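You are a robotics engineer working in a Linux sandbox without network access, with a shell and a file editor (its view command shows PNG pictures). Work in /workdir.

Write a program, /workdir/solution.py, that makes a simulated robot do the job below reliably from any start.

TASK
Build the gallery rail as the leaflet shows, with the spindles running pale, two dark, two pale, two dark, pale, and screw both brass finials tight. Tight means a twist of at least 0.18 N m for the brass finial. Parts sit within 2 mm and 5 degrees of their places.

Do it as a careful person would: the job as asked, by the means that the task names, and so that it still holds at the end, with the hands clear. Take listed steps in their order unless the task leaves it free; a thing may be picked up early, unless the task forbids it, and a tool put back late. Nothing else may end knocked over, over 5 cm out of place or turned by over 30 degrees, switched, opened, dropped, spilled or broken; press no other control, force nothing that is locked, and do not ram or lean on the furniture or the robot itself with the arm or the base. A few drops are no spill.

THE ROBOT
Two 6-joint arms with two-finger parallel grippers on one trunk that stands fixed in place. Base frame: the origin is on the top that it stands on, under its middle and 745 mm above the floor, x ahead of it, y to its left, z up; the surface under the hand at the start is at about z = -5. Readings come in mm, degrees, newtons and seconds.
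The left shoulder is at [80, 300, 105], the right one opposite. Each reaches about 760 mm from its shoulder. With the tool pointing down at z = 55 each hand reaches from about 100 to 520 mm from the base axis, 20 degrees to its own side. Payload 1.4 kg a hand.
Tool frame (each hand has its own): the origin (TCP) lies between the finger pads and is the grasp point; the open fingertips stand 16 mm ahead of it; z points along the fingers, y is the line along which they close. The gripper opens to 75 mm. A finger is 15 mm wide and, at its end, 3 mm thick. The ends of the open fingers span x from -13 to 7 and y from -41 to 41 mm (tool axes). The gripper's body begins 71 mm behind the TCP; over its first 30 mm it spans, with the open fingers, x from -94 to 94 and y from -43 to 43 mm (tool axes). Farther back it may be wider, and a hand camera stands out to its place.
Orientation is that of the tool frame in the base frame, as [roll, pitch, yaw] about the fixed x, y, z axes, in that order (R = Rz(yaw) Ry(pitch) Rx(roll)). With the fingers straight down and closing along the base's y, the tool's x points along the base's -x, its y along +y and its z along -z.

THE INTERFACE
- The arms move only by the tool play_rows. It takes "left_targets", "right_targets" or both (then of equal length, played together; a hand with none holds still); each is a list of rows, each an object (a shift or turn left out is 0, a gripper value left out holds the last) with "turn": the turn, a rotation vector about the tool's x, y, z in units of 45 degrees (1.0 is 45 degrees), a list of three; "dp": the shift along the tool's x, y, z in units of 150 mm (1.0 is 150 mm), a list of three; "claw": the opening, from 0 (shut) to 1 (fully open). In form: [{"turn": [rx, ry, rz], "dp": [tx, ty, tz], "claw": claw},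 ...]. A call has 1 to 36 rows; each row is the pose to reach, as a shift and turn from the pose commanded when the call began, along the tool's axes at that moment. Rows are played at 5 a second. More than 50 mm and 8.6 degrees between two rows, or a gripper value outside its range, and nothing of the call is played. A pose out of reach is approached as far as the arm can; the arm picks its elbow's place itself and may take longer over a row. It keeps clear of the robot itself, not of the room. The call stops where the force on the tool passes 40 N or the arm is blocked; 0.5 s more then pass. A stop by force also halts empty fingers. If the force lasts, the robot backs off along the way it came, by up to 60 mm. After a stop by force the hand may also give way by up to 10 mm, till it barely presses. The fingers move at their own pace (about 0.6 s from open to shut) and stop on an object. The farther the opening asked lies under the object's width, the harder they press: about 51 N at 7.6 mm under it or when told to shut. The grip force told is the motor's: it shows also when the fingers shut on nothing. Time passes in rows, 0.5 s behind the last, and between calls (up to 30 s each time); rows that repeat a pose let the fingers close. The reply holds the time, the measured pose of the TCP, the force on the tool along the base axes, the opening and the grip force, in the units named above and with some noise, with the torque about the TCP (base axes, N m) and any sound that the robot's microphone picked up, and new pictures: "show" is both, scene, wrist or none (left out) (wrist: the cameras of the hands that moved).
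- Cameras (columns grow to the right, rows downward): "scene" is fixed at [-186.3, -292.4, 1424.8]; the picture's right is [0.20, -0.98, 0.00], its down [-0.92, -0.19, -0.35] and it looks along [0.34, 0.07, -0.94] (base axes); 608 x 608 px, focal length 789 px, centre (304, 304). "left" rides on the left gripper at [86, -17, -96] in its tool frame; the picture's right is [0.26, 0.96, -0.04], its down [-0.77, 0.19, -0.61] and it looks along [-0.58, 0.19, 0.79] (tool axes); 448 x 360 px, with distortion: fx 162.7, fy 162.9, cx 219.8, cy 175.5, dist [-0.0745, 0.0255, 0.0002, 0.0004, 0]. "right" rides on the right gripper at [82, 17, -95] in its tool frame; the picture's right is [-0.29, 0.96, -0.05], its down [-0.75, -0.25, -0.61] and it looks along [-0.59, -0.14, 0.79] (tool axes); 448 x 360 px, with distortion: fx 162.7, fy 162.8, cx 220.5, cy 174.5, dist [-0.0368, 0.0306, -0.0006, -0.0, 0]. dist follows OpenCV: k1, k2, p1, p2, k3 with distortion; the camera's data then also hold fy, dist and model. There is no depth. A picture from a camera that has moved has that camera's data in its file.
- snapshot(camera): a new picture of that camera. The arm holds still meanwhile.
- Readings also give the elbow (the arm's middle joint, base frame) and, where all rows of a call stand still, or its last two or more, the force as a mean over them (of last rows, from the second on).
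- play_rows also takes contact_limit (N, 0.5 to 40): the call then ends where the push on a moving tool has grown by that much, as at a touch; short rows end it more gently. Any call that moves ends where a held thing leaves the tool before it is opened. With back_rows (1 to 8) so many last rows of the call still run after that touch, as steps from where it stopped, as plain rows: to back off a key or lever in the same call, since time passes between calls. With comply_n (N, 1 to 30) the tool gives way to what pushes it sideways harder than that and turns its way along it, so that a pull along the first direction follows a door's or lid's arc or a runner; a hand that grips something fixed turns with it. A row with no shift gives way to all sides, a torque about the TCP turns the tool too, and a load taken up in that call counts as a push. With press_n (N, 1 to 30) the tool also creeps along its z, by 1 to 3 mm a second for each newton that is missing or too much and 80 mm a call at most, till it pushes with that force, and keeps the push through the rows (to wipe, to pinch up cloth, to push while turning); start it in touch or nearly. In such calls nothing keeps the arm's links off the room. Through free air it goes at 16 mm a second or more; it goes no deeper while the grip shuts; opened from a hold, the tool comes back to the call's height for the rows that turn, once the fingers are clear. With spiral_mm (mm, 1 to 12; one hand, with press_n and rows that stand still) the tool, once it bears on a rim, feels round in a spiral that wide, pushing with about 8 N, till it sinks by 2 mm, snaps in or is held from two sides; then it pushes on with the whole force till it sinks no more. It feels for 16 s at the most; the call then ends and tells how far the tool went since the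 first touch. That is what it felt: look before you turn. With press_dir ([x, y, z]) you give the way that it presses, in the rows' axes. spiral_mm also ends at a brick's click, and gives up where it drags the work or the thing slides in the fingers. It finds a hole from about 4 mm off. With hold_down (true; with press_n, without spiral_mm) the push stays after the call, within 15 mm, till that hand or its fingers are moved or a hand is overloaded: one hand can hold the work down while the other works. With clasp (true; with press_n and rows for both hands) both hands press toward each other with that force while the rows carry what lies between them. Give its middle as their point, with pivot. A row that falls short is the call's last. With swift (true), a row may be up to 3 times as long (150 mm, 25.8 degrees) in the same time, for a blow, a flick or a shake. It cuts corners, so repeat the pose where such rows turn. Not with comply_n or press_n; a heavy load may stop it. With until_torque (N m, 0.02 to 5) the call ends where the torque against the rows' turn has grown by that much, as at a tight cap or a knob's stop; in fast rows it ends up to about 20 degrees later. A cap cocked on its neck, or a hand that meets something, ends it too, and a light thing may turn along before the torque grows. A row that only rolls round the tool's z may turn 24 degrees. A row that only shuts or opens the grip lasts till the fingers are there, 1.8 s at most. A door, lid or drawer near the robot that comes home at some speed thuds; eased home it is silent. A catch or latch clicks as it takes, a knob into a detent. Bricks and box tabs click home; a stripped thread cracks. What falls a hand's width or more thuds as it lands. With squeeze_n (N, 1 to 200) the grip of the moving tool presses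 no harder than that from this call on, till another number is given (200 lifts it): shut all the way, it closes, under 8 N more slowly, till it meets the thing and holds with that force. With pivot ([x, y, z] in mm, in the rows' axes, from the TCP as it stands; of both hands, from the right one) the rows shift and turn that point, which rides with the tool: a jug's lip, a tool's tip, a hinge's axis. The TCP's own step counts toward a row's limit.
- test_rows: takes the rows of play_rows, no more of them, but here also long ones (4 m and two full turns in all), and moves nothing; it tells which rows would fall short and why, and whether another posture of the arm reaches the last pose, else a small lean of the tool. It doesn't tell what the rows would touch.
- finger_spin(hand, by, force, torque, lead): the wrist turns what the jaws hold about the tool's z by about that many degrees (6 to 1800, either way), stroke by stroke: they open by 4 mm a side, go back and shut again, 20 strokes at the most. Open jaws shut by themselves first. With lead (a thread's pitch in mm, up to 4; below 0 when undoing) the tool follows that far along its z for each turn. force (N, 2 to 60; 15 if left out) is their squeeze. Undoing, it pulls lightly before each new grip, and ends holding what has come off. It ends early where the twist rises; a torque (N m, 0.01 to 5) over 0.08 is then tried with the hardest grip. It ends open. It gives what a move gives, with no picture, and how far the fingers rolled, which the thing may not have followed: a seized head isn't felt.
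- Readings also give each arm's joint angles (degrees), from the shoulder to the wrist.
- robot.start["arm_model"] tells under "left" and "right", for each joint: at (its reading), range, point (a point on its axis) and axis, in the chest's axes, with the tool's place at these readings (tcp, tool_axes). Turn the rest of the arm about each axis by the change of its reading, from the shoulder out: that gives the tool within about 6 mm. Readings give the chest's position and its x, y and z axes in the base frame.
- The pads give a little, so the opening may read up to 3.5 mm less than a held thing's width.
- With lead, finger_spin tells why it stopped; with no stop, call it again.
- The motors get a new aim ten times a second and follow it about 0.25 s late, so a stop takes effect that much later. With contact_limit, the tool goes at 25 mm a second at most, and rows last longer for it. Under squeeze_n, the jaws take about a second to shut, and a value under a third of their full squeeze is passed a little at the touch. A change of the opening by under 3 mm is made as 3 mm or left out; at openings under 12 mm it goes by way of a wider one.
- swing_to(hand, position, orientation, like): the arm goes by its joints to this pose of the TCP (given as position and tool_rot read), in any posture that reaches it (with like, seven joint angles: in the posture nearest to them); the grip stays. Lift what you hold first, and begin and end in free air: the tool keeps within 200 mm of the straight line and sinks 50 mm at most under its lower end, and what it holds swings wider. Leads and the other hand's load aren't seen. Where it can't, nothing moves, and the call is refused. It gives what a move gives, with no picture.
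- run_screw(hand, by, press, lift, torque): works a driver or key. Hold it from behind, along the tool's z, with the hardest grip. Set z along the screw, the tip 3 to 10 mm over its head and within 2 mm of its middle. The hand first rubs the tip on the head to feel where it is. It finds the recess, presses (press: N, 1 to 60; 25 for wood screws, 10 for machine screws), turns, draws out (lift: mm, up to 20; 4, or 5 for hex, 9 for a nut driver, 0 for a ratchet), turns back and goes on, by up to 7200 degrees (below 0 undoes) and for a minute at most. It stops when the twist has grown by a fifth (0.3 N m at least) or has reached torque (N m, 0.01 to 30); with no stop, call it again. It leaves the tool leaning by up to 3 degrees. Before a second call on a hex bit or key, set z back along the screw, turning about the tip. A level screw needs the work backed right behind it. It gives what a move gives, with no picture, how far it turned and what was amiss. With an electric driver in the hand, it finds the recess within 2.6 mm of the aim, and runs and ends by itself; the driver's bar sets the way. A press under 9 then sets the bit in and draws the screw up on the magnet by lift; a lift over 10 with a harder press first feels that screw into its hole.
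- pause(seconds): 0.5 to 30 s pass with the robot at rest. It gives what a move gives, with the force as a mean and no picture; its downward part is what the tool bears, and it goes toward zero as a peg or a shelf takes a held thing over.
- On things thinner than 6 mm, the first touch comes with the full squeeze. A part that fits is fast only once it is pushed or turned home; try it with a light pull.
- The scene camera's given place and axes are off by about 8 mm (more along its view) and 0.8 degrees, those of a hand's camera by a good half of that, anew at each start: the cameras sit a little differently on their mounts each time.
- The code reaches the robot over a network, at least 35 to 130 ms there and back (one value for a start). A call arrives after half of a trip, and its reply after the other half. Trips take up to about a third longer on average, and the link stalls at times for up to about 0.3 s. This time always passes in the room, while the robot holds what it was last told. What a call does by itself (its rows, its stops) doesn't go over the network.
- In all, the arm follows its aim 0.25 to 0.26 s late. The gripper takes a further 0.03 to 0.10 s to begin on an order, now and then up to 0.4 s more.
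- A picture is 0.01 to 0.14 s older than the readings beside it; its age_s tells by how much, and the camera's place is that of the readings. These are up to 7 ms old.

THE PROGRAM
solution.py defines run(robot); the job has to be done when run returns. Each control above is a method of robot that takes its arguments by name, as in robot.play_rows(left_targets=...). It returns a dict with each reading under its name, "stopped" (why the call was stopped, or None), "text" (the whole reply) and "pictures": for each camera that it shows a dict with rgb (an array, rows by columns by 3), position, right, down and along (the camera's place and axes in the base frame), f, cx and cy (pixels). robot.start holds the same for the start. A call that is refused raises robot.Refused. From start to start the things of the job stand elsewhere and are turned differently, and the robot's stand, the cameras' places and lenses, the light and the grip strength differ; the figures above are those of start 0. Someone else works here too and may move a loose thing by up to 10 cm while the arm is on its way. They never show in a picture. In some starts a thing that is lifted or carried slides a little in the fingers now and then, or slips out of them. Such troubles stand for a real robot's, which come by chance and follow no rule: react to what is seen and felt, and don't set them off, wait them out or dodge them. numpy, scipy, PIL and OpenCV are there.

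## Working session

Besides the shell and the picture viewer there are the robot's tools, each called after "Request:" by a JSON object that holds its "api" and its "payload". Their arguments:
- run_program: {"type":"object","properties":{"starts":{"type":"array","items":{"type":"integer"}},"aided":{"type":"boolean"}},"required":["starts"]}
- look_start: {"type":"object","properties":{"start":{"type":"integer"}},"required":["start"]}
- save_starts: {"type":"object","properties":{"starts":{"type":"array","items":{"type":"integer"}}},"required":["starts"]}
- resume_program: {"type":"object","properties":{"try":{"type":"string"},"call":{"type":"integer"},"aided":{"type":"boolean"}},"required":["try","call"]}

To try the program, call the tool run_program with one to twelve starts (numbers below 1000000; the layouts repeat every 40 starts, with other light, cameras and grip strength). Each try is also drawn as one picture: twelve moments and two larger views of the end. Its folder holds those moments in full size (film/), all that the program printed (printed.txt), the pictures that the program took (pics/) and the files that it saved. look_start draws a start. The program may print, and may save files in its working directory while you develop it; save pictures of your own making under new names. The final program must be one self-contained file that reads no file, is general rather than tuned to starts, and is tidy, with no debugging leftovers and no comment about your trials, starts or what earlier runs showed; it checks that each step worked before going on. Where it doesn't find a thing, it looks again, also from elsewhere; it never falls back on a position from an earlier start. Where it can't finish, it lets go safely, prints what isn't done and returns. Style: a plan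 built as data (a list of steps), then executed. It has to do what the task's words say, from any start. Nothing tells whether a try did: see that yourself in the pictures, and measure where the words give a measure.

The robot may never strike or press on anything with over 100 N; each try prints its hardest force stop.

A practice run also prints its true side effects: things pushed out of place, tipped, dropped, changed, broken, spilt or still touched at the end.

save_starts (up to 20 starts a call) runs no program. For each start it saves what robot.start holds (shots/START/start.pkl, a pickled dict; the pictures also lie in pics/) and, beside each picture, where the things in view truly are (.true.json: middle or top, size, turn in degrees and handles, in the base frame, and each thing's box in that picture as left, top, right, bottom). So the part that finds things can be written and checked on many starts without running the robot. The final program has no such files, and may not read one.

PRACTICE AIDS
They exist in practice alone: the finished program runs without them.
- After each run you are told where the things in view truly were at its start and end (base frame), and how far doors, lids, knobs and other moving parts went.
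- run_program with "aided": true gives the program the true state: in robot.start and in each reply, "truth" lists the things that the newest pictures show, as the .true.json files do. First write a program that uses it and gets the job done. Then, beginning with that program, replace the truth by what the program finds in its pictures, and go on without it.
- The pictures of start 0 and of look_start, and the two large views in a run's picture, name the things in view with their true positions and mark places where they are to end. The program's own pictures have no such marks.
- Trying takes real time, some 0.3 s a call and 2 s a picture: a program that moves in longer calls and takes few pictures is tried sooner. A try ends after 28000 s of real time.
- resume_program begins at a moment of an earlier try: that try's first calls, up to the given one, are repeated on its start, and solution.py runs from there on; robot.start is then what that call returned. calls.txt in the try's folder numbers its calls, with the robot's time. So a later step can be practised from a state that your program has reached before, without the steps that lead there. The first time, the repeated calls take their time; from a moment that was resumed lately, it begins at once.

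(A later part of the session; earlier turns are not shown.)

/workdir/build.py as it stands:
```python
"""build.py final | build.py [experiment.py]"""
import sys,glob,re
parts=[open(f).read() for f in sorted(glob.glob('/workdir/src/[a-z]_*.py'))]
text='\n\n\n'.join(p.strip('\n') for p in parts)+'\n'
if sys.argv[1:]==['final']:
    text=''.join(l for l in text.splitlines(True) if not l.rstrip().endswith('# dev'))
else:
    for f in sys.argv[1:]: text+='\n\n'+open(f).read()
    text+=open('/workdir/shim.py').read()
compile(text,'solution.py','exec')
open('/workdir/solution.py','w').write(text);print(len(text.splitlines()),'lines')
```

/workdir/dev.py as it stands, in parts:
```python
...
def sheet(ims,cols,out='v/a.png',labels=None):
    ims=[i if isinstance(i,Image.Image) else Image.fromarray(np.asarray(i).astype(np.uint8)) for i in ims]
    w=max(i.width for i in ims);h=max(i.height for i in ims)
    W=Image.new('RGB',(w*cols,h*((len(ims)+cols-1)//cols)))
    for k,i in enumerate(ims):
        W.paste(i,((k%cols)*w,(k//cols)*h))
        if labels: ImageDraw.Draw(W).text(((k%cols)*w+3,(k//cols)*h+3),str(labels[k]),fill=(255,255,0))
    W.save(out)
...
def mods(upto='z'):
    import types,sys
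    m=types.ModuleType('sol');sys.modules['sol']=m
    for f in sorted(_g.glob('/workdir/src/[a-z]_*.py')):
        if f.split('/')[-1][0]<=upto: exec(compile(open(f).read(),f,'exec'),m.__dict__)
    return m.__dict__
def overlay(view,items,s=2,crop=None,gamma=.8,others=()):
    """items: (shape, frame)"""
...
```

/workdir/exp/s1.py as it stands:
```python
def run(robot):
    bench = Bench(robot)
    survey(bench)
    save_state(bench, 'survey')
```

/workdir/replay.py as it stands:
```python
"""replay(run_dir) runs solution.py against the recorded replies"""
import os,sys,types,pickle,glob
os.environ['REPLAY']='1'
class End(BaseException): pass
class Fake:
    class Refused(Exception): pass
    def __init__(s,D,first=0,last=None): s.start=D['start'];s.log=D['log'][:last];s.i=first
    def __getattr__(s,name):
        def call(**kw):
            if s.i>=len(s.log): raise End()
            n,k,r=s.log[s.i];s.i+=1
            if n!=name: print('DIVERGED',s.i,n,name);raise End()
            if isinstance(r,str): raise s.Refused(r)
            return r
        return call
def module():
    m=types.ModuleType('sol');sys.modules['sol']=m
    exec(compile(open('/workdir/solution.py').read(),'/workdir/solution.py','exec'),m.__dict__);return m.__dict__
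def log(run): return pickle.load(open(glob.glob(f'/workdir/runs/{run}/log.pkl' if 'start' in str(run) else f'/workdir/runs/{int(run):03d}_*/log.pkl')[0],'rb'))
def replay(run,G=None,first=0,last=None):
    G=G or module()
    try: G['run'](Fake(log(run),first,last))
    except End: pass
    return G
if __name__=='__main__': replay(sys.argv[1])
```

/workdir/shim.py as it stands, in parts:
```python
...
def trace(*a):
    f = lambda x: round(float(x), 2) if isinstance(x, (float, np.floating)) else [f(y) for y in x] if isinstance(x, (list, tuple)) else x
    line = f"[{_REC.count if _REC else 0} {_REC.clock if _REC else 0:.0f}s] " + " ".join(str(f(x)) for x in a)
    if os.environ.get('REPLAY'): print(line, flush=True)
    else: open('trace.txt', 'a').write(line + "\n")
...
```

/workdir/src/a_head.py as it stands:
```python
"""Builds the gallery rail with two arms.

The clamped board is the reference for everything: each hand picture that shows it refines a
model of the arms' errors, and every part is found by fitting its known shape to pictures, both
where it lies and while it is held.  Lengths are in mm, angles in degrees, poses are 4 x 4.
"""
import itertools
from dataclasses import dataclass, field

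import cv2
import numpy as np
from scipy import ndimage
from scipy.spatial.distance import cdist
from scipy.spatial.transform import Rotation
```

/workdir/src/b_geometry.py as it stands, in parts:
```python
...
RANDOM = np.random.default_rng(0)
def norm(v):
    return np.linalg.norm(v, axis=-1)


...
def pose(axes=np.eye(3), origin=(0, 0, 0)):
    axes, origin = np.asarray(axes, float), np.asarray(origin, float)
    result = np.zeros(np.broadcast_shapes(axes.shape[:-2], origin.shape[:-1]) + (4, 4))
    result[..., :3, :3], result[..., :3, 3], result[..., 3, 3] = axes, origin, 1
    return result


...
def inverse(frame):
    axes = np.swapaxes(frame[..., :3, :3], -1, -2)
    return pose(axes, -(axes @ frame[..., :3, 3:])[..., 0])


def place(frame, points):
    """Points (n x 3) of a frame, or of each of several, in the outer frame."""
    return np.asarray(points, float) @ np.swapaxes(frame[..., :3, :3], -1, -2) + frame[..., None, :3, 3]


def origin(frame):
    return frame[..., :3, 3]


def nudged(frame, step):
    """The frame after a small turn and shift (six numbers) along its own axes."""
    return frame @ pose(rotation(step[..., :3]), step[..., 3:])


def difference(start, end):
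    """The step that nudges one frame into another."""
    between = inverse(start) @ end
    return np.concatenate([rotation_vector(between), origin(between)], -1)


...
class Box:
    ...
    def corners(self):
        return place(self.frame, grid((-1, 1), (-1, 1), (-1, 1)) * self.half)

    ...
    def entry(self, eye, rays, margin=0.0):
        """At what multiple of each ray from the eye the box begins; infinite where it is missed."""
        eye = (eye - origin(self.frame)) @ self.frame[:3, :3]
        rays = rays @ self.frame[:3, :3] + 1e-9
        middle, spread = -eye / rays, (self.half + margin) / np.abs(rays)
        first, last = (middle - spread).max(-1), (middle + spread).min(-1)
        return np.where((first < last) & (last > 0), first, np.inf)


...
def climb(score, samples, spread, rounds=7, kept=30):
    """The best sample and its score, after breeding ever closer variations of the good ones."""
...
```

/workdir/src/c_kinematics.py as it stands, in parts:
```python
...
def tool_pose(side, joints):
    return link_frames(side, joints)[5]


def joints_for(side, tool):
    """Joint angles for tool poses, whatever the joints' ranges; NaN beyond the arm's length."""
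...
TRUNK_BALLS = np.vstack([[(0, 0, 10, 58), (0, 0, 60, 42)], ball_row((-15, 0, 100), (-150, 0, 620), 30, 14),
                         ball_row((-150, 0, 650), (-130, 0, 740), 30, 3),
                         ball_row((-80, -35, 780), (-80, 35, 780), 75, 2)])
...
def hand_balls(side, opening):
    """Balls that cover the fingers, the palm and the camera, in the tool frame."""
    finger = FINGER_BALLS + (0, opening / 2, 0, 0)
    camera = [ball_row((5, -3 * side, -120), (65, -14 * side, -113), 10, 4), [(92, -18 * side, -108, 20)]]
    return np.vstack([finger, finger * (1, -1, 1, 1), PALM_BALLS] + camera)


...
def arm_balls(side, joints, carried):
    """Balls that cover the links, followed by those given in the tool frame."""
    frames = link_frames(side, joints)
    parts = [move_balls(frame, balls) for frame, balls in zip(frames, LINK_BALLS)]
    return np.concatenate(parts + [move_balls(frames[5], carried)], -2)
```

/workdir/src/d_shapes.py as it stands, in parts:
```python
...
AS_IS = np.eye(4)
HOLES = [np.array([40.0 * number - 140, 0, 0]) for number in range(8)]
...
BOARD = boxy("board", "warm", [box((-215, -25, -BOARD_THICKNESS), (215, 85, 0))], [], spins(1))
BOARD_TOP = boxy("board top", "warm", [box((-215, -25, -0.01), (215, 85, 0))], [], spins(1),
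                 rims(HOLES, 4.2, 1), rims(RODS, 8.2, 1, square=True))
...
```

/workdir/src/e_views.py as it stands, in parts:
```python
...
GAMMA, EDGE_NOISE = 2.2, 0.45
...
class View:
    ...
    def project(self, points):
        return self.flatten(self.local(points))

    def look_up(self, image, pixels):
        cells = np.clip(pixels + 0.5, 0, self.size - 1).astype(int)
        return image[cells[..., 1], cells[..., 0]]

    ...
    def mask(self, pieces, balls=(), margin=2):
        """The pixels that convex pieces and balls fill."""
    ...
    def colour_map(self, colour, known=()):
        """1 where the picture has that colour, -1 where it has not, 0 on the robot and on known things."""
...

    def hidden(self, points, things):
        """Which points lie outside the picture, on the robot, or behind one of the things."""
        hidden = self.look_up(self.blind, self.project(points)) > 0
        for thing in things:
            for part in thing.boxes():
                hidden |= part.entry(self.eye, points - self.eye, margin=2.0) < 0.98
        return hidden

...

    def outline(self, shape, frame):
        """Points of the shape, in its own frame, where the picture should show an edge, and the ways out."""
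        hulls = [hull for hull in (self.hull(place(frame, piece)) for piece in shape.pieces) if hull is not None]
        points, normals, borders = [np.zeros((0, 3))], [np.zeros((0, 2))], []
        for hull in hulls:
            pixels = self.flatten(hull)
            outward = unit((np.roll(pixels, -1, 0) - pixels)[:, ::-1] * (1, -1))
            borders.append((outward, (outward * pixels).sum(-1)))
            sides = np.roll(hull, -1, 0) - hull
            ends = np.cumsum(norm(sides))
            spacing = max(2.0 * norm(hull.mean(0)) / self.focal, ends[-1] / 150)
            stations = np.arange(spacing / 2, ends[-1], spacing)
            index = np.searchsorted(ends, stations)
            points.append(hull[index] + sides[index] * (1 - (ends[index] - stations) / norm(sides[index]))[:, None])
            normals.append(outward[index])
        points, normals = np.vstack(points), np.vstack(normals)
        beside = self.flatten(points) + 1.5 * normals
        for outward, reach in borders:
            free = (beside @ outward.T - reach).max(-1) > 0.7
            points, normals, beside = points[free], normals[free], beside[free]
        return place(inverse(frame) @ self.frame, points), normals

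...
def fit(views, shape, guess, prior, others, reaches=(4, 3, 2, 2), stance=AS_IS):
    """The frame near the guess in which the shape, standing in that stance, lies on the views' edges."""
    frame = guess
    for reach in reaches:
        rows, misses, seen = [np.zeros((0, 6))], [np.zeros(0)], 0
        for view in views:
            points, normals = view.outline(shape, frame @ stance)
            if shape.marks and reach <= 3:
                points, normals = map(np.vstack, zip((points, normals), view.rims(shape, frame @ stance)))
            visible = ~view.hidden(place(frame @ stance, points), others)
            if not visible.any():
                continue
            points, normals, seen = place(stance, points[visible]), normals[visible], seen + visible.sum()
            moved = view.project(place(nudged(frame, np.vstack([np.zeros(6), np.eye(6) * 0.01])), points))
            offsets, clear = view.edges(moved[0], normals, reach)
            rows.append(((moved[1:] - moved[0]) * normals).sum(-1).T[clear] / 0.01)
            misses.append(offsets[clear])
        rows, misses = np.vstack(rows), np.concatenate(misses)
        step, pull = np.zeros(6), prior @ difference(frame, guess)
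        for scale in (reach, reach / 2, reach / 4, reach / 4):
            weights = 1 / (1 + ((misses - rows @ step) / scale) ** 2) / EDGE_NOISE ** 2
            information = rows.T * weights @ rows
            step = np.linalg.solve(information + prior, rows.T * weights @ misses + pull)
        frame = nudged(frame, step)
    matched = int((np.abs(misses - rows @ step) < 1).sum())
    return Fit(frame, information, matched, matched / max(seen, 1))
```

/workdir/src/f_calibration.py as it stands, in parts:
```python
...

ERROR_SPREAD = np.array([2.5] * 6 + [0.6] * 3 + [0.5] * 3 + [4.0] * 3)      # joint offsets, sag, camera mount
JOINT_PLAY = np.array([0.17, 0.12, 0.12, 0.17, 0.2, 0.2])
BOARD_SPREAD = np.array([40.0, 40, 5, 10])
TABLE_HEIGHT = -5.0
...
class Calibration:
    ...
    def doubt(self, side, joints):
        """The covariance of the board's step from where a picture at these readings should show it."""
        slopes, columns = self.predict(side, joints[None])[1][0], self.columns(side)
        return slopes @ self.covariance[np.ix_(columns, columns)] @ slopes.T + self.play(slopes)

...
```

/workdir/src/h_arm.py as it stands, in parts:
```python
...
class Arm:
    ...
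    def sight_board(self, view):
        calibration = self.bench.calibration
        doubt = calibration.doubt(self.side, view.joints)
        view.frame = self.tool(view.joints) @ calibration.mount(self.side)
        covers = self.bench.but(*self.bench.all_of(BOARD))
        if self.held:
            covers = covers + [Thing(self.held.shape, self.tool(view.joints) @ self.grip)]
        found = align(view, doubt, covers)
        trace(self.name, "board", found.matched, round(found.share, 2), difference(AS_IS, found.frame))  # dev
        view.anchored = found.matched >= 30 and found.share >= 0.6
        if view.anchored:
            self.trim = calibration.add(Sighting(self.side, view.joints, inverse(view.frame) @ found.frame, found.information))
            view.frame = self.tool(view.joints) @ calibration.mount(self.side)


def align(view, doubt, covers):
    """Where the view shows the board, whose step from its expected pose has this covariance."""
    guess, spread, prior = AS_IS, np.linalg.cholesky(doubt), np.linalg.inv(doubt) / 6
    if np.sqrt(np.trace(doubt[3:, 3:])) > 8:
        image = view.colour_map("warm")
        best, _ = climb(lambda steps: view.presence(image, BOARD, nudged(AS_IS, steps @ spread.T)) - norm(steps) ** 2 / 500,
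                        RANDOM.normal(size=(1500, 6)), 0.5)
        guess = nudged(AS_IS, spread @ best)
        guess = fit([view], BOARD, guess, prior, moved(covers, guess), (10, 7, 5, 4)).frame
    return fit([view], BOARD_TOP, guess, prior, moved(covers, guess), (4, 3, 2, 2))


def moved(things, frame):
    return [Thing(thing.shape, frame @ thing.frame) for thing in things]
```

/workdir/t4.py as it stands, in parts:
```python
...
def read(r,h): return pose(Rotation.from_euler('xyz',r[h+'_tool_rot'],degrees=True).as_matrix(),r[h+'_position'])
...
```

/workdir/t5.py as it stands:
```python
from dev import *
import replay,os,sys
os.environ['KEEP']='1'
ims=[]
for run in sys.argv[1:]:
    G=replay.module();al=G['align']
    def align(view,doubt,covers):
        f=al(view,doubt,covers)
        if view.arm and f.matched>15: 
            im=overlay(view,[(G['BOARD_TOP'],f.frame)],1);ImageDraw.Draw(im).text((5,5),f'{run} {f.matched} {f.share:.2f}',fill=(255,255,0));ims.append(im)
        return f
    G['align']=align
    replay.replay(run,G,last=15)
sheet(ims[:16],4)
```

View /workdir/v/a.png

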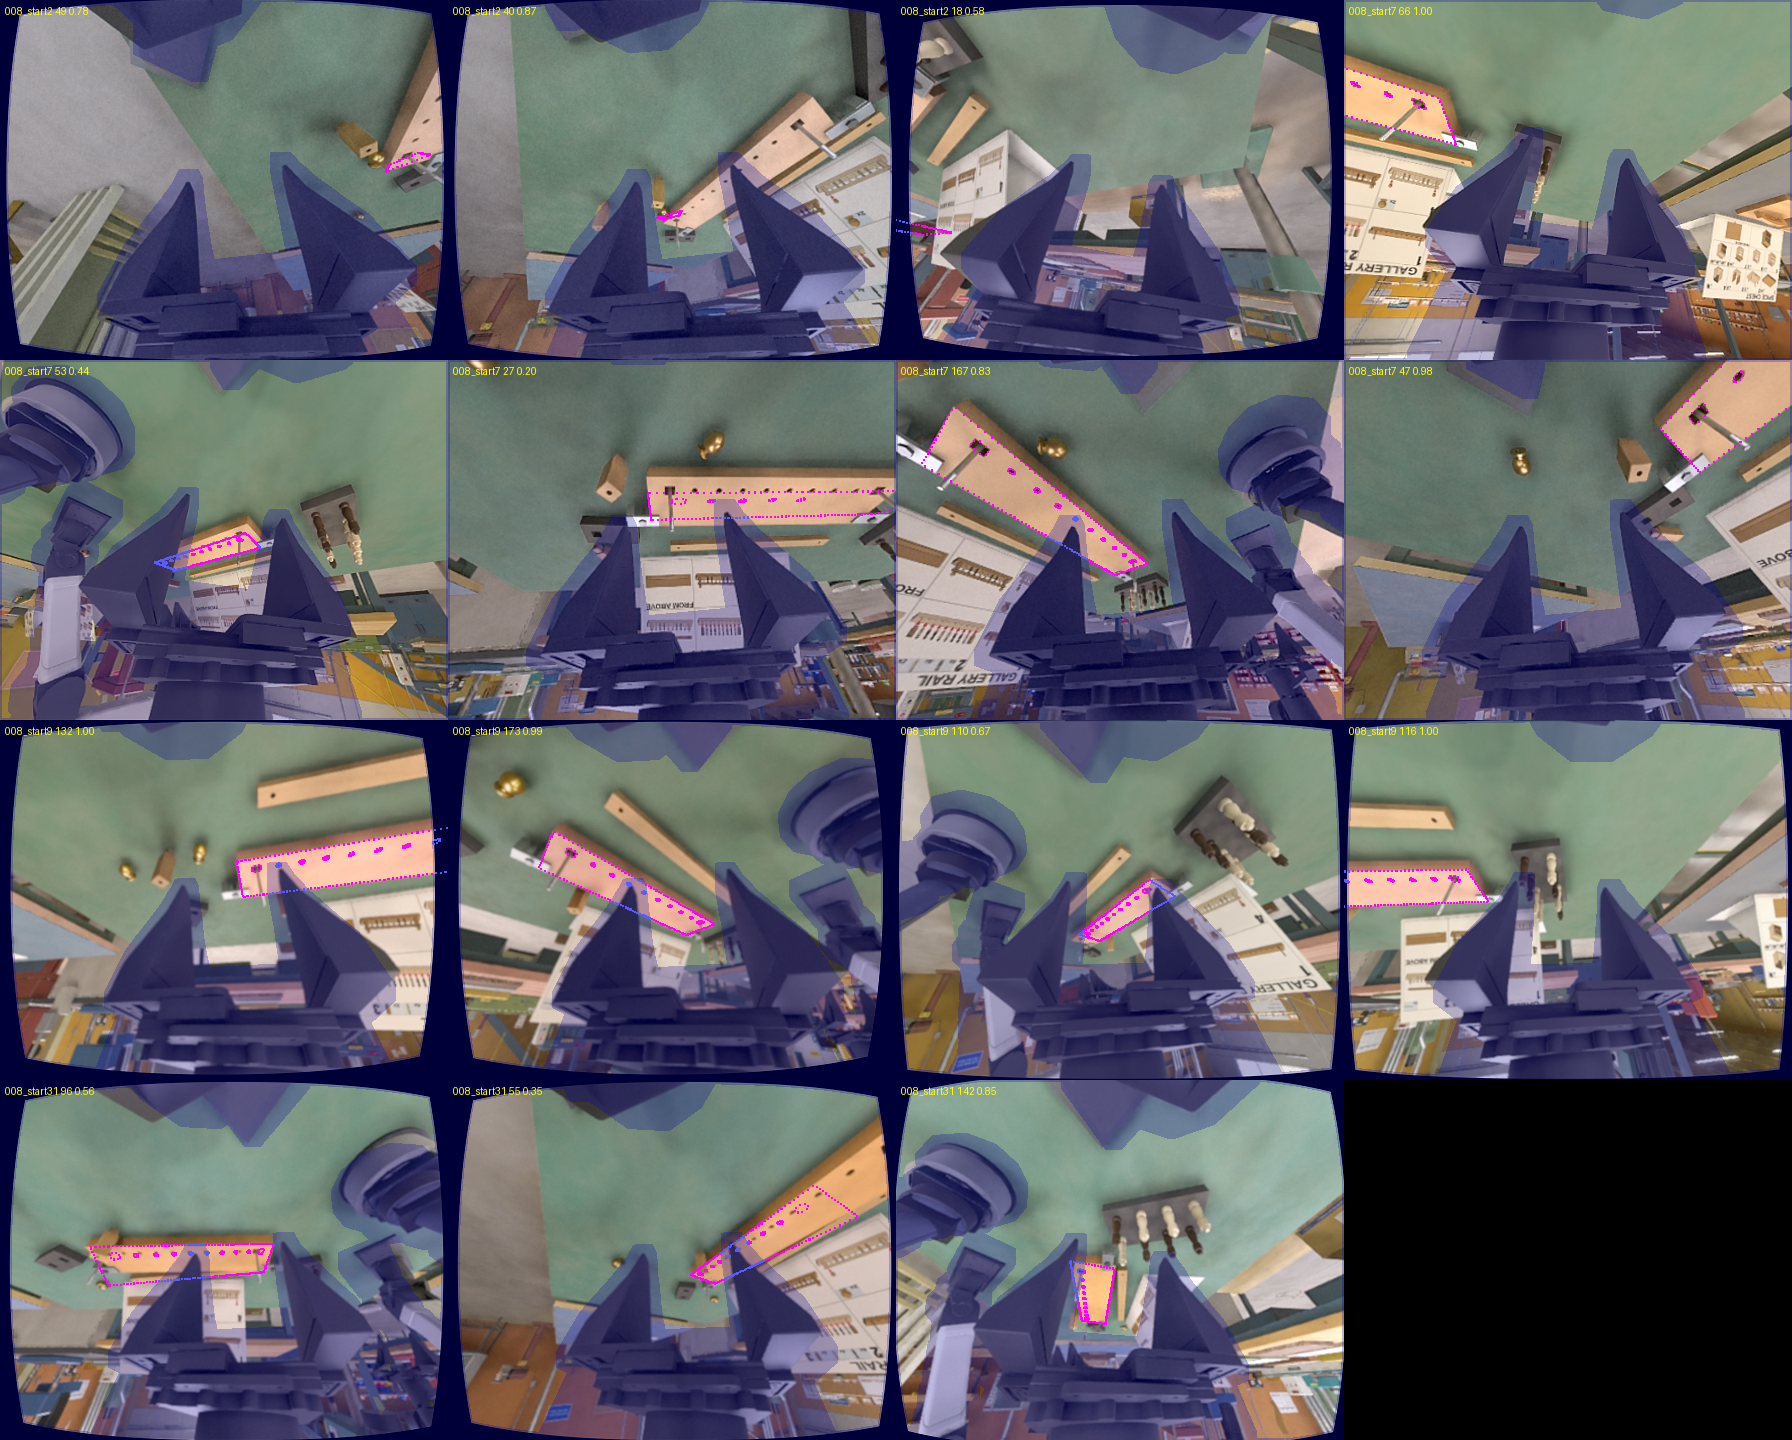

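```bash
cd /workdir && python3 - <<'E'
s=open('src/e_views.py').read()
s=s.replace('''    def outline(self, shape, frame):''','''    def coverage(self, image, shape, expected):
        """A score for poses near the expected one: how much of the colour the shape's box covers there."""
        core = self.mask([place(expected, shape.bounds.corners())]) * (1 - self.blind)
        pixels = np.argwhere(ndimage.maximum_filter(core, 71) * (image != 0))[:, ::-1]
        sample = pixels[RANDOM.permutation(len(pixels))[:2000]]
        rays = np.column_stack([sample - self.centre, np.full(len(sample), self.focal)])
        values = self.look_up(image, sample) * len(pixels) / max(len(sample), 1) / max(core.sum(), 500)

        def score(frames):
            cameras = inverse(frames) @ self.frame
            ways = rays @ np.swapaxes(cameras[:, :3, :3], 1, 2)
            return np.isfinite(shape.bounds.entry(origin(cameras)[:, None], ways)) @ values

        return score

    def outline(self, shape, frame):''')
s=s.replace("/ scale) ** 2) / EDGE_NOISE ** 2","/ scale) ** 2) / (EDGE_NOISE * reach / 2) ** 2")
open('src/e_views.py','w').write(s)
s=open('src/b_geometry.py').read()
s=s.replace('''        middle, spread = -eye / rays, (self.half + margin) / np.abs(rays)
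        first, last = (middle - spread).max(-1), (middle + spread).min(-1)
''','''        middle, spread = np.moveaxis(-eye / rays, -1, 0), np.moveaxis((self.half + margin) / np.abs(rays), -1, 0)
        first, last = reduce(np.maximum, middle - spread), reduce(np.minimum, middle + spread)
''')
open('src/b_geometry.py','w').write(s)
s=open('src/a_head.py').read()
s=s.replace("from dataclasses import dataclass, field\n","from dataclasses import dataclass\nfrom functools import reduce\n")
open('src/a_head.py','w').write(s)
s=open('src/f_calibration.py').read()
s=s.replace("[2.5] * 6 + [0.6] * 3","[1.2, 0.8, 0.8, 2, 2, 3] + [0.4] * 3").replace("[40.0, 40, 5, 10]","[15.0, 15, 5, 3]")
open('src/f_calibration.py','w').write(s)
s=open('src/h_arm.py').read()
a=s.index("        trace(self.name, \"board\"");b=s.index("        if view.anchored:")
s=s[:a]+'''        step = difference(AS_IS, found.frame)
        view.anchored = found.matched >= 45 and found.share >= 0.72 and step @ np.linalg.solve(doubt, step) < 45
        if found.matched > 20: trace(self.name, "board", found.matched, found.share, step, step @ np.linalg.solve(doubt, step))  # dev
'''+s[b:]
a=s.index("    guess, spread, prior = AS_IS");b=s.index("    return fit([view], BOARD_TOP")
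s=s[:a]+'''    guess, spread, prior = AS_IS, np.linalg.cholesky(doubt), np.linalg.inv(doubt) / 3
    if np.sqrt(np.trace(doubt[3:, 3:])) > 7:
        covered = view.coverage(view.colour_map("warm", covers), BOARD, AS_IS)
        best, _ = climb(lambda steps: covered(nudged(AS_IS, steps @ spread.T)) - norm(steps) ** 2 / 400,
                        RANDOM.normal(size=(500, 6)), 0.6, kept=15)
        guess = nudged(AS_IS, spread @ best)
        guess = fit([view], BOARD, guess, prior, moved(covers, guess), (7, 5, 4)).frame
'''+s[b:]
open('src/h_arm.py','w').write(s)
E
python3 build.py exp/s1.py; time python3 t5.py 008_start2 008_start7 008_start9 008_start31 008_start14 008_start22| grep -v real
```

```text
1245 lines
[15 16s] board [ 407.38 -261.49    0.    -45.92] 2.12
[15 16s] right board 63 1.0 [ -1.19  -2.08   0.44 -17.24   4.57  -3.21] 3.27
[15 16s] right board 165 1.0 [-0.25  0.92 -0.03 -5.37 -0.86 -1.51] 5.75
[15 16s] right board 169 0.99 [-0.38  0.81  0.18 -2.67  0.7  -4.32] 11.66
[15 16s] left board 114 0.76 [ -0.94   3.25  -1.69  -8.9   -9.7  -37.74] 3.19
[15 16s] board [ 305.61 -132.98    0.    -96.03] 3.13
[15 16s] left board 65 1.0 [ 1.34 -0.12  0.27 -5.76 -2.29  9.72] 0.73
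[15 16s] left board 107 1.0 [-0.3  -1.11 -0.75  1.87 -5.82  4.67] 12.91
[15 16s] right board 146 0.78 [ 1.31  0.28 -3.69  7.17 18.17  5.57] 1.54
[15 16s] right board 123 0.64 [ -1.13   1.72   0.53  -1.57 -11.12   5.52] 92.96
[15 16s] board [331.17 -88.47   0.   -91.23] 3.11
[15 16s] right board 130 1.0 [ 0.43  0.38 -0.3  -3.43 -0.13  5.59] 0.15
[15 16s] right board 170 0.99 [-0.53  1.03  0.07  2.97 -4.55  0.51] 13.48
[15 16s] left board 152 0.94 [ -3.65  -1.09   5.11 -18.29   4.44  -0.85] 6.95
[15 16s] left board 112 1.0 [ 0.14  0.38 -0.04 -0.22 10.43 -8.48] 14.67
[15 16s] board [ 344.58 -171.48    0.    -43.52] 2.25
[15 16s] right board 81 0.52 [  5.81 -13.15 -13.08 -68.04   3.     8.32] 180.55
[15 16s] right board 57 0.4 [  4.02   6.26   2.99  21.4    1.83 -11.42] 30.26
[15 16s] left board 53 0.33 [  8.88  -4.08  -9.18 -44.6   18.16  43.81] 43.89
[15 16s] left board 25 0.19 [  1.34   4.39   7.45 -34.68  64.06 -37.12] 13.34
[15 15s] board [320.11 276.71   0.   -96.54] 2.92
[15 15s] right board 82 0.76 [12.8  -6.65  1.16 51.35  1.25 -4.6 ] 58.82
[15 15s] left board 54 0.41 [ -0.93  -8.14  -0.16 -35.12 -38.59  10.49] 36.79
[15 15s] left board 153 0.93 [  0.94  -2.53   4.72 -12.57  -4.99   7.79] 4.57
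[15 15s] left board 108 0.99 [-0.43  0.95 -0.46 -2.77 -4.19 -3.08] 13.19
[9 10s] right fell short [-38.93  35.67 -29.41   1.93  -0.86   0.57] clock: 10.5
left_position: [140.0, 415.3, 179.0]
left_tool_rot: [179.9, 11.9, -124.9]
left_contact_force: [0.4, -1.0, -1.7]
left_torque: [0.04, 0.02, 0.02]
left_gripper_width: 74.9
left_grasp_force: 0.0
left_joint angles: [-55.2, -27.9, 0.0, 112.0, 84.0, 90.1, 0.0]
left_elbow: [1.0, 214.8, 338.1]
ri
real	0m10.535s
user	0m11.284s
sys	0m1.435s
```

```bash
cd /workdir && cat > t4.py <<'E'
from dev import *
import replay
globals().update(mods())
def read(r,h): return pose(Rotation.from_euler('xyz',r[h+'_tool_rot'],degrees=True).as_matrix(),r[h+'_position'])
D=replay.log('008_start22');L=D['log'];prev=D['start']
for i,(n,k,r) in enumerate(L):
    if n!='play_rows': continue
    if 'right_targets' in k and (i<11 or i>36):
        rows=k['right_targets'];M=read(prev,'right')
        Q=joints_for(-1,nudged(M,np.array([np.r_[np.array(x['turn'])*45,np.array(x['dp'])*150] for x in rows])))
        print(i,len(rows),round(r['clock']-prev['clock'],1),Q[0],Q[-1],'->',r['right_joint angles'],[x for x in r if x not in prev])
        if i in(8,38,39): print(Q[:12], r['text'][-200:])
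    prev=r
E
python3 t4.py
```

```text
1 2 1.0 [ 0.49 23.88 72.54 85.28 89.69  0.39] [ 0.51 21.66 70.49 89.55 89.69  0.41] -> [0.6, 22.6, 0.0, 71.7, 84.7, 89.7, 0.4] ['right hand out of reach, approached as far as the arm can', "right joints allow a turn about the tool's z of"]
8 8 1.4 [ 6.63 16.94 76.22 84.6  89.74  0.3 ] [ 55. -28. 112.  84.  90.   0.] -> [16.1, 7.7, 0.0, 82.6, 85.9, 89.2, 0.6] ['right hand out of reach, approached as far as the arm can', "right joints allow a turn about the tool's z of"]
[[  6.63  16.94  76.22  84.6   89.74   0.3 ]
 [ 13.06  10.97  80.97  84.52  89.77   0.26]
 [ 19.87   4.65  86.01  84.44  89.81   0.22]
 [ 26.89  -1.88  91.21  84.35  89.85   0.17]
 [ 33.92  -8.41  96.4   84.26  89.89   0.13]
 [ 40.94 -14.94 101.6   84.17  89.92   0.09]
 [ 47.97 -21.47 106.8   84.09  89.96   0.04]
 [ 55.   -28.   112.    84.    90.     0.  ]] ); short by 22.0 mm and 3.0 degrees)
right joints allow a turn about the tool's z of: [120.0, -120.0]
chest position: [-0.0, 0.0, 105.0]
chest axes: [[1.0, 0.0, 0.0], [0.0, 1.0, 0.0], [0.0, 0.0, 1.0]]
9 6 1.8 [22.55  1.73 87.49 85.61 89.28  0.48] [ 55. -28. 112.  84.  90.  -0.] -> [55.3, -27.5, 0.0, 110.6, 86.3, 89.0, 1.5] []
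38 18 1.8 [ 67.51 -38.56 138.22  60.71 142.59 -18.71] [ 45.41 -33.14 125.31  68.93 133.34  89.95] -> [64.5, -38.0, 0.0, 136.3, 61.8, 141.1, -3.4] ['right hand out of reach, approached as far as the arm can']
[[ 67.51 -38.56 138.22  60.71 142.59 -18.71]
 [ 66.19 -38.24 137.46  61.2  142.04 -12.26]
 [ 64.88 -37.92 136.69  61.69 141.49  -5.81]
 [ 63.58 -37.6  135.93  62.17 140.94   0.62]
 [ 62.27 -37.28 135.16  62.66 140.39   7.05]
 [ 60.96 -36.96 134.4   63.15 139.85  13.47]
 [ 59.66 -36.64 133.64  63.63 139.3   19.88]
 [ 58.36 -36.32 132.88  64.11 138.76  26.29]
 [ 57.06 -36.   132.12  64.6  138.21  32.69]
 [ 55.76 -35.68 131.36  65.08 137.67  39.08]
 [ 54.46 -35.36 130.6   65.56 137.12  45.46]
 [ 53.16 -35.04 129.84  66.05 136.58  51.84]] body; short by 1.0 mm and 5.0 degrees)
right joints allow a turn about the tool's z of: [0.0, -100.0]
chest position: [-0.0, 0.0, 105.0]
chest axes: [[1.0, 0.0, 0.0], [0.0, 1.0, 0.0], [0.0, 0.0, 1.0]]
39 14 0.8 [ 63.07 -37.71 135.51  62.27 140.49   3.15] [ 45.41 -33.14 125.31  68.93 133.34  89.95] -> [64.5, -38.0, 0.0, 136.3, 61.8, 141.1, -3.4] []
[[ 63.07 -37.71 135.51  62.27 140.49   3.15]
 [ 61.7  -37.35 134.72  62.79 139.94   9.87]
 [ 60.34 -37.   133.93  63.31 139.38  16.59]
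 [ 58.97 -36.65 133.14  63.82 138.83  23.3 ]
 [ 57.61 -36.29 132.35  64.33 138.28  30.  ]
 [ 56.25 -35.94 131.57  64.85 137.73  36.69]
 [ 54.89 -35.59 130.78  65.36 137.18  43.38]
 [ 53.53 -35.24 130.    65.87 136.63  50.05]
 [ 52.17 -34.89 129.21  66.38 136.08  56.72]
 [ 50.82 -34.54 128.43  66.89 135.53  63.38]
 [ 49.46 -34.19 127.65  67.4  134.98  70.04]
 [ 48.11 -33.84 126.87  67.91 134.43  76.68]] body; short by 3.0 mm and 8.0 degrees)
right joints allow a turn about the tool's z of: [0.0, -100.0]
chest position: [-0.0, 0.0, 105.0]
chest axes: [[1.0, 0.0, 0.0], [0.0, 1.0, 0.0], [0.0, 0.0, 1.0]]
40 14 0.9 [ 63.07 -37.71 135.53  62.26 140.49   3.15] [ 45.41 -33.14 125.31  68.93 133.34  89.95] -> [64.5, -38.0, 0.0, 136.3, 61.8, 141.1, -3.4] []
41 14 0.8 [ 63.07 -37.71 135.53  62.26 140.49   3.15] [ 45.41 -33.14 125.31  68.93 133.34  89.95] -> [64.5, -38.0, 0.0, 136.3, 61.8, 141.1, -3.4] []
```

```bash
cd /workdir && cat > t4.py <<'E'
from dev import *
import replay
globals().update(mods())
D=replay.log('008_start22');L=D['log']
for i in (1,8,38,39):
    r=L[i][2];print(i,[(k,v) for k,v in r.items() if 'reach' in k],r['stopped'])
for s,i in ((7,16),(7,18),(14,32),(14,33)):
    r=replay.log(f'008_start{s}')['log'][i][2];print(s,i,[(k,v) for k,v in r.items() if 'reach' in k or 'short' in k],r['stopped'])
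q=np.array([64.5, -38.0, 136.3, 61.8, 141.1, -3.4]);B=arm_balls(-1,q,hand_balls(-1,75))
for nm,O in(('trunk',TRUNK_BALLS),('own',B[:9])):
    A=B[17:] if nm=='own' else B
    d=cdist(A[:,:3],O[:,:3])-A[:,3:]-O[:,3];k=np.unravel_index(d.argmin(),d.shape);print(nm,d.min(),k,A[k[0]],O[k[1]])
print(origin(tool_pose(-1,q)))
E
python3 t4.py
```

```text
1 [('right hand out of reach, approached as far as the arm can', 'row 2 (row 2: joint 4 at its end (1 is at the shoulder); short by 8.0 mm and 0.0 degrees)')] None
8 [('right hand out of reach, approached as far as the arm can', 'row 3 (row 3: joint 4 at its end (1 is at the shoulder); short by 22.0 mm and 3.0 degrees)')] None
38 [('right hand out of reach, approached as far as the arm can', "row 4 (row 4: the arm would meet the robot's body; short by 1.0 mm and 5.0 degrees)")] None
39 [('right hand out of reach, approached as far as the arm can', "row 1 (row 1: the arm would meet the robot's body; short by 3.0 mm and 8.0 degrees)")] None
7 16 [('left hand out of reach, approached as far as the arm can', 'row 26 (row 26: the arm would meet the other arm; short by 42.0 mm and 6.0 degrees)')] None
7 18 [('left hand out of reach, approached as far as the arm can', 'row 1 (row 1: the arm would meet the other arm; short by 42.0 mm and 7.0 degrees)')] None
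14 32 [('right hand out of reach, approached as far as the arm can', 'row 4 (row 4: the arm would meet the other arm; short by 33.0 mm and 8.0 degrees)')] None
14 33 [('right hand out of reach, approached as far as the arm can', 'row 1 (row 1: the arm would meet the other arm; short by 33.0 mm and 7.0 degrees)')] None
trunk 168.0087721378077 (np.int64(16), np.int64(5)) [ 138.64 -135.13  285.11   40.  ] [-46.15   0.   220.    30.  ]
own 0.35615244889209663 (np.int64(96), np.int64(3)) [ 104.03 -298.63  179.17   20.  ] [  54.03 -312.51  148.34   40.  ]
[ 233.11 -241.51  156.18]
```

```bash
cd /workdir && cat > t5.py <<'E'
from dev import *
import replay,os,sys
os.environ['KEEP']='1'
ims=[]
for run in sys.argv[1:]:
    G=replay.module();al=G['align'];ft=G['fit'];gs=[]
    def fit(views,shape,guess,*a,**k): gs.append(guess);return ft(views,shape,guess,*a,**k)
    def align(view,doubt,covers):
        gs.clear();f=al(view,doubt,covers)
        if view.arm and f.matched>30 and f.share<.8: 
            im=overlay(view,[(G['BOARD_TOP'],f.frame)],1);ImageDraw.Draw(im).text((5,5),f'{run} {f.matched} {f.share:.2f}',fill=(255,255,0))
            rgb=view.rgb;view.rgb=np.dstack([view.colour_map('warm',covers)*120+128]*3);ims.extend([overlay(view,[(G['BOARD'],gs[0])],1),im]);view.rgb=rgb
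        return f
    G['align']=align;G['fit']=fit
    replay.replay(run,G,last=15)
sheet(ims[:12],4)
E
python3 t5.py 008_start31 008_start14 008_start7 >/dev/null
```

```text
(no output)
```

View /workdir/v/a.png

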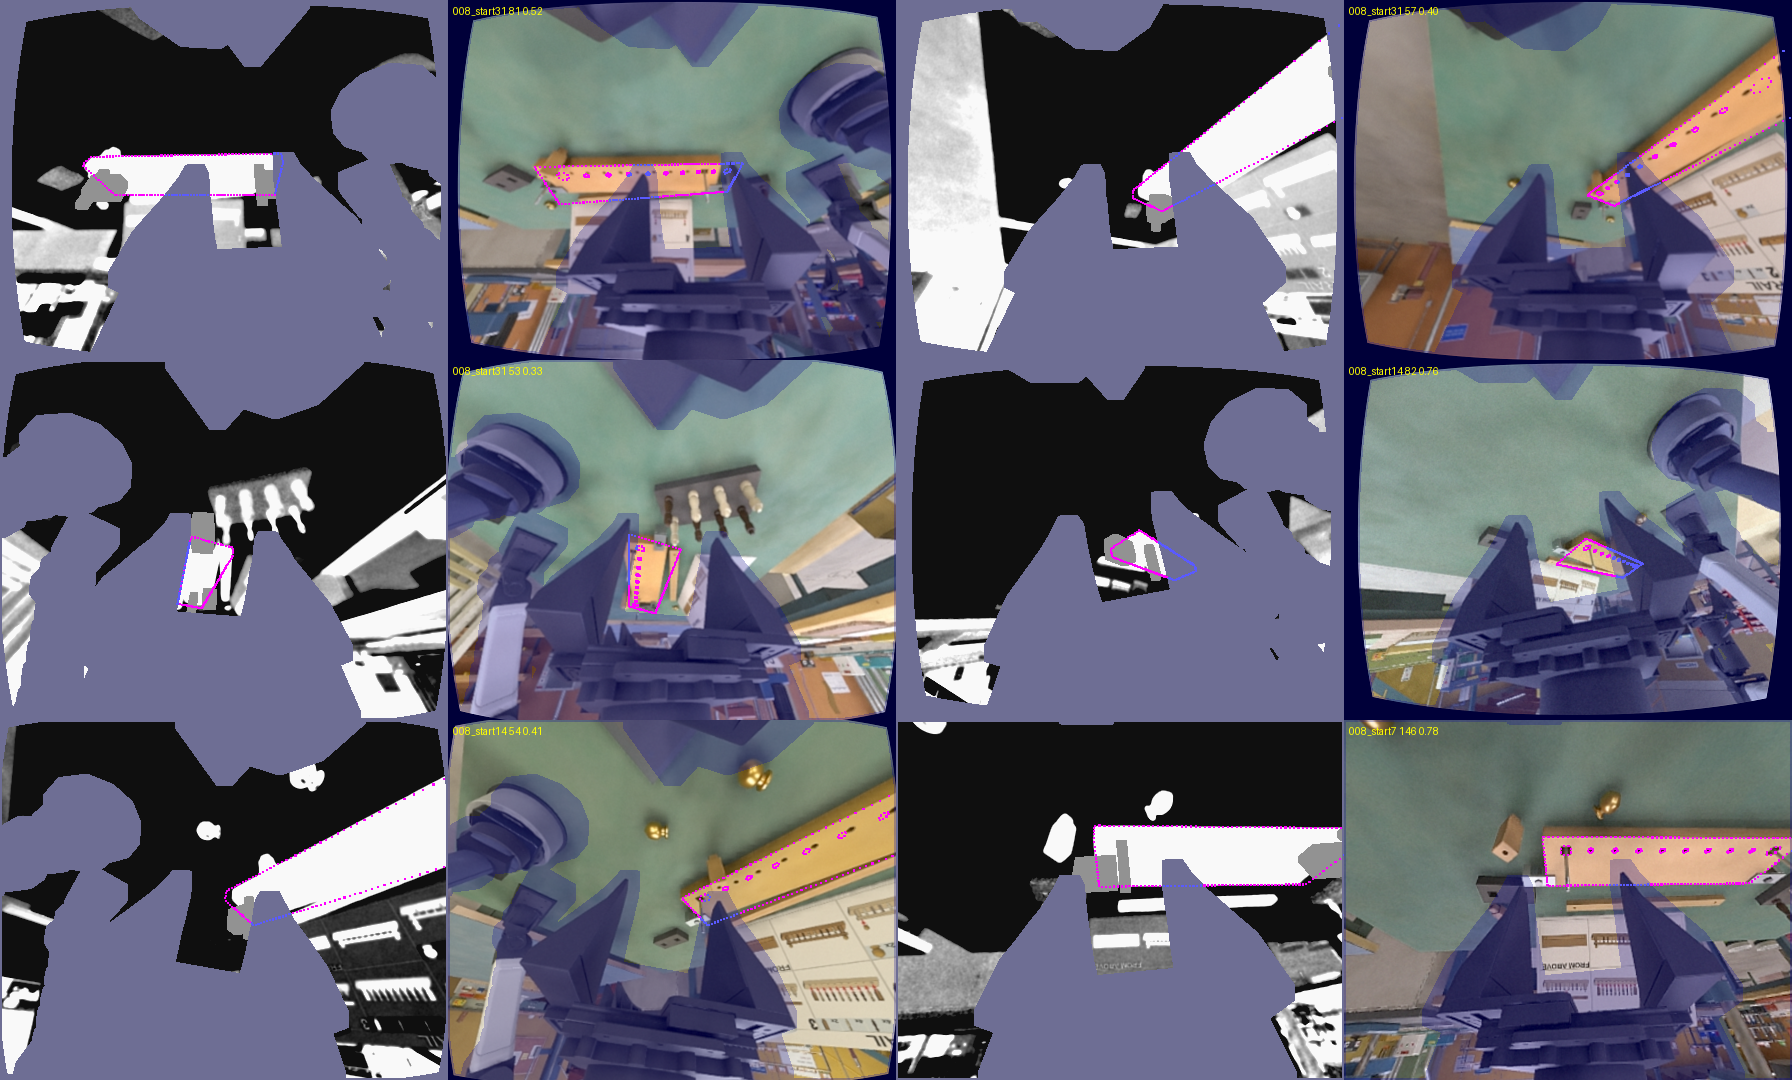

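```bash
cd /workdir && python3 - <<'E'
s=open('src/e_views.py').read()
s=s.replace('''    def hidden(self, points, things):''','''    def hole_map(self):
        """1 on small dark spots within brighter wood, fading over a few pixels around them."""
        red = cv2.GaussianBlur(self.rgb[..., 0], (0, 0), 0.7)
        around = cv2.morphologyEx(red, cv2.MORPH_CLOSE, np.ones((11, 11)))
        wood = cv2.blur(self.colour_map("warm"), (13, 13)) > 0.5
        spots = wood & (red < 0.8 * around) & (red == ndimage.minimum_filter(red, 7))
        return 1 / (1 + (ndimage.distance_transform_edt(~spots) / 4) ** 2) * (1 - self.blind)

    def hidden(self, points, things):''')
open('src/e_views.py','w').write(s)
s=open('src/h_arm.py').read()
a=s.index("    guess, spread, prior = AS_IS");b=s.index("def moved(")
s=s[:a]+'''    spread, prior = np.linalg.cholesky(doubt), np.linalg.inv(doubt) / 3
    if np.sqrt(np.trace(doubt[3:, 3:])) < 6 or view.hidden(BOARD.inside, []).mean() > 0.85:
        return fit([view], BOARD_TOP, AS_IS, prior, covers)
    covered, holes = view.coverage(view.colour_map("warm"), BOARD, AS_IS), view.hole_map()

    def score(steps):
        frames = nudged(AS_IS, steps @ spread.T)
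        return covered(frames) + view.look_up(holes, view.project(place(frames, HOLES))).mean(-1) - norm(steps) ** 2 / 200

    fits = []
    while len(fits) < 4 and not any(each.share > 0.9 for each in fits):
        guess = nudged(AS_IS, spread @ climb(score, RANDOM.normal(size=(500, 6)), 0.6, kept=15)[0])
        fits += [fit([view], BOARD_TOP, guess, prior, moved(covers, guess), reaches)
                 for reaches in ((3, 3, 2, 2), (6, 5, 4, 3, 2, 2))]
    return max(fits, key=lambda each: each.share)


'''+s[b:]
open('src/h_arm.py','w').write(s)
E
python3 build.py exp/s1.py; time python3 t5.py 008_start2 008_start7 008_start9 008_start31 008_start14 | grep -v real
```

```text
1260 lines
[15 16s] board [ 407.38 -261.49    0.    -45.92] 2.12
[15 16s] right board 54 0.71 [-1.33 -3.55 -1.24 26.65 10.45 -6.91] 5.37
[15 16s] right board 163 1.0 [  0.47  -1.07   0.68 -18.37  12.48   7.44] 2.09
[15 16s] right board 166 0.99 [-0.09  0.86  0.34 -7.22  4.93 -3.86] 9.32
[15 16s] left board 120 0.78 [ -0.71   3.33  -1.76  -9.43 -11.37 -37.43] 2.79
[15 16s] board [ 305.61 -132.98    0.    -96.03] 3.13
[15 16s] left board 65 0.98 [ 1.35 -0.12  0.28 -5.81 -2.29  9.74] 0.74
[15 16s] left board 105 1.0 [-0.35 -0.97 -0.61  1.35 -6.15  4.89] 13.23
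[15 16s] right board 188 1.0 [ 1.38  0.26 -3.69  7.22 18.45  5.41] 1.54
[15 16s] right board 183 1.0 [ -0.44   1.27   0.17 -10.82  -7.72   1.5 ] 19.84
[15 16s] right board 28 0.6 [-0.96 -0.56  0.62  1.7  -5.83 -7.03] 29.6
[15 16s] board [331.17 -88.47   0.   -91.23] 3.11
[15 16s] right board 132 1.0 [ 0.44  0.42 -0.27 -3.43 -0.11  5.56] 0.14
[15 16s] right board 172 1.0 [-0.52  0.97 -0.01  2.88 -4.48  0.78] 13.13
[15 16s] left board 151 0.96 [ -3.68  -1.26   4.99 -18.32   4.42  -0.69] 7.47
[15 16s] left board 111 1.0 [ 0.11  0.47  0.03 -0.3  11.03 -9.23] 15.74
[15 16s] board [ 344.58 -171.48    0.    -43.52] 2.25
[15 16s] right board 149 0.9 [-1.88 -0.08 -1.38  3.67 13.97 -7.24] 3.06
[15 16s] right board 133 0.95 [ -1.03  -0.69  -0.52  -4.23 -15.9   -5.43] 18.22
[15 16s] left board 123 0.85 [ -1.58  -1.39  -0.67  16.39 -13.31   3.18] 3.42
[15 16s] left board 27 1.0 [-0.29  0.44  0.52 -0.34 -2.6   0.59] 5.75
[15 15s] board [320.11 276.71   0.   -96.54] 2.92
[15 15s] right board 72 0.87 [ -1.19  -1.47   1.24  -9.52  25.09 -29.87] 5.65
[15 15s] left board 136 0.95 [ -2.22  -3.2    1.58   4.27 -38.51  -4.88] 8.85
[15 15s] left board 153 0.94 [ -0.42   1.     0.45 -10.49  -1.3   -2.08] 13.28
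[15 15s] left board 107 0.99 [-0.89  1.02 -0.3  -5.31 -2.95 -5.21] 30.65
real	0m9.650s
user	0m10.842s
sys	0m1.545s
```

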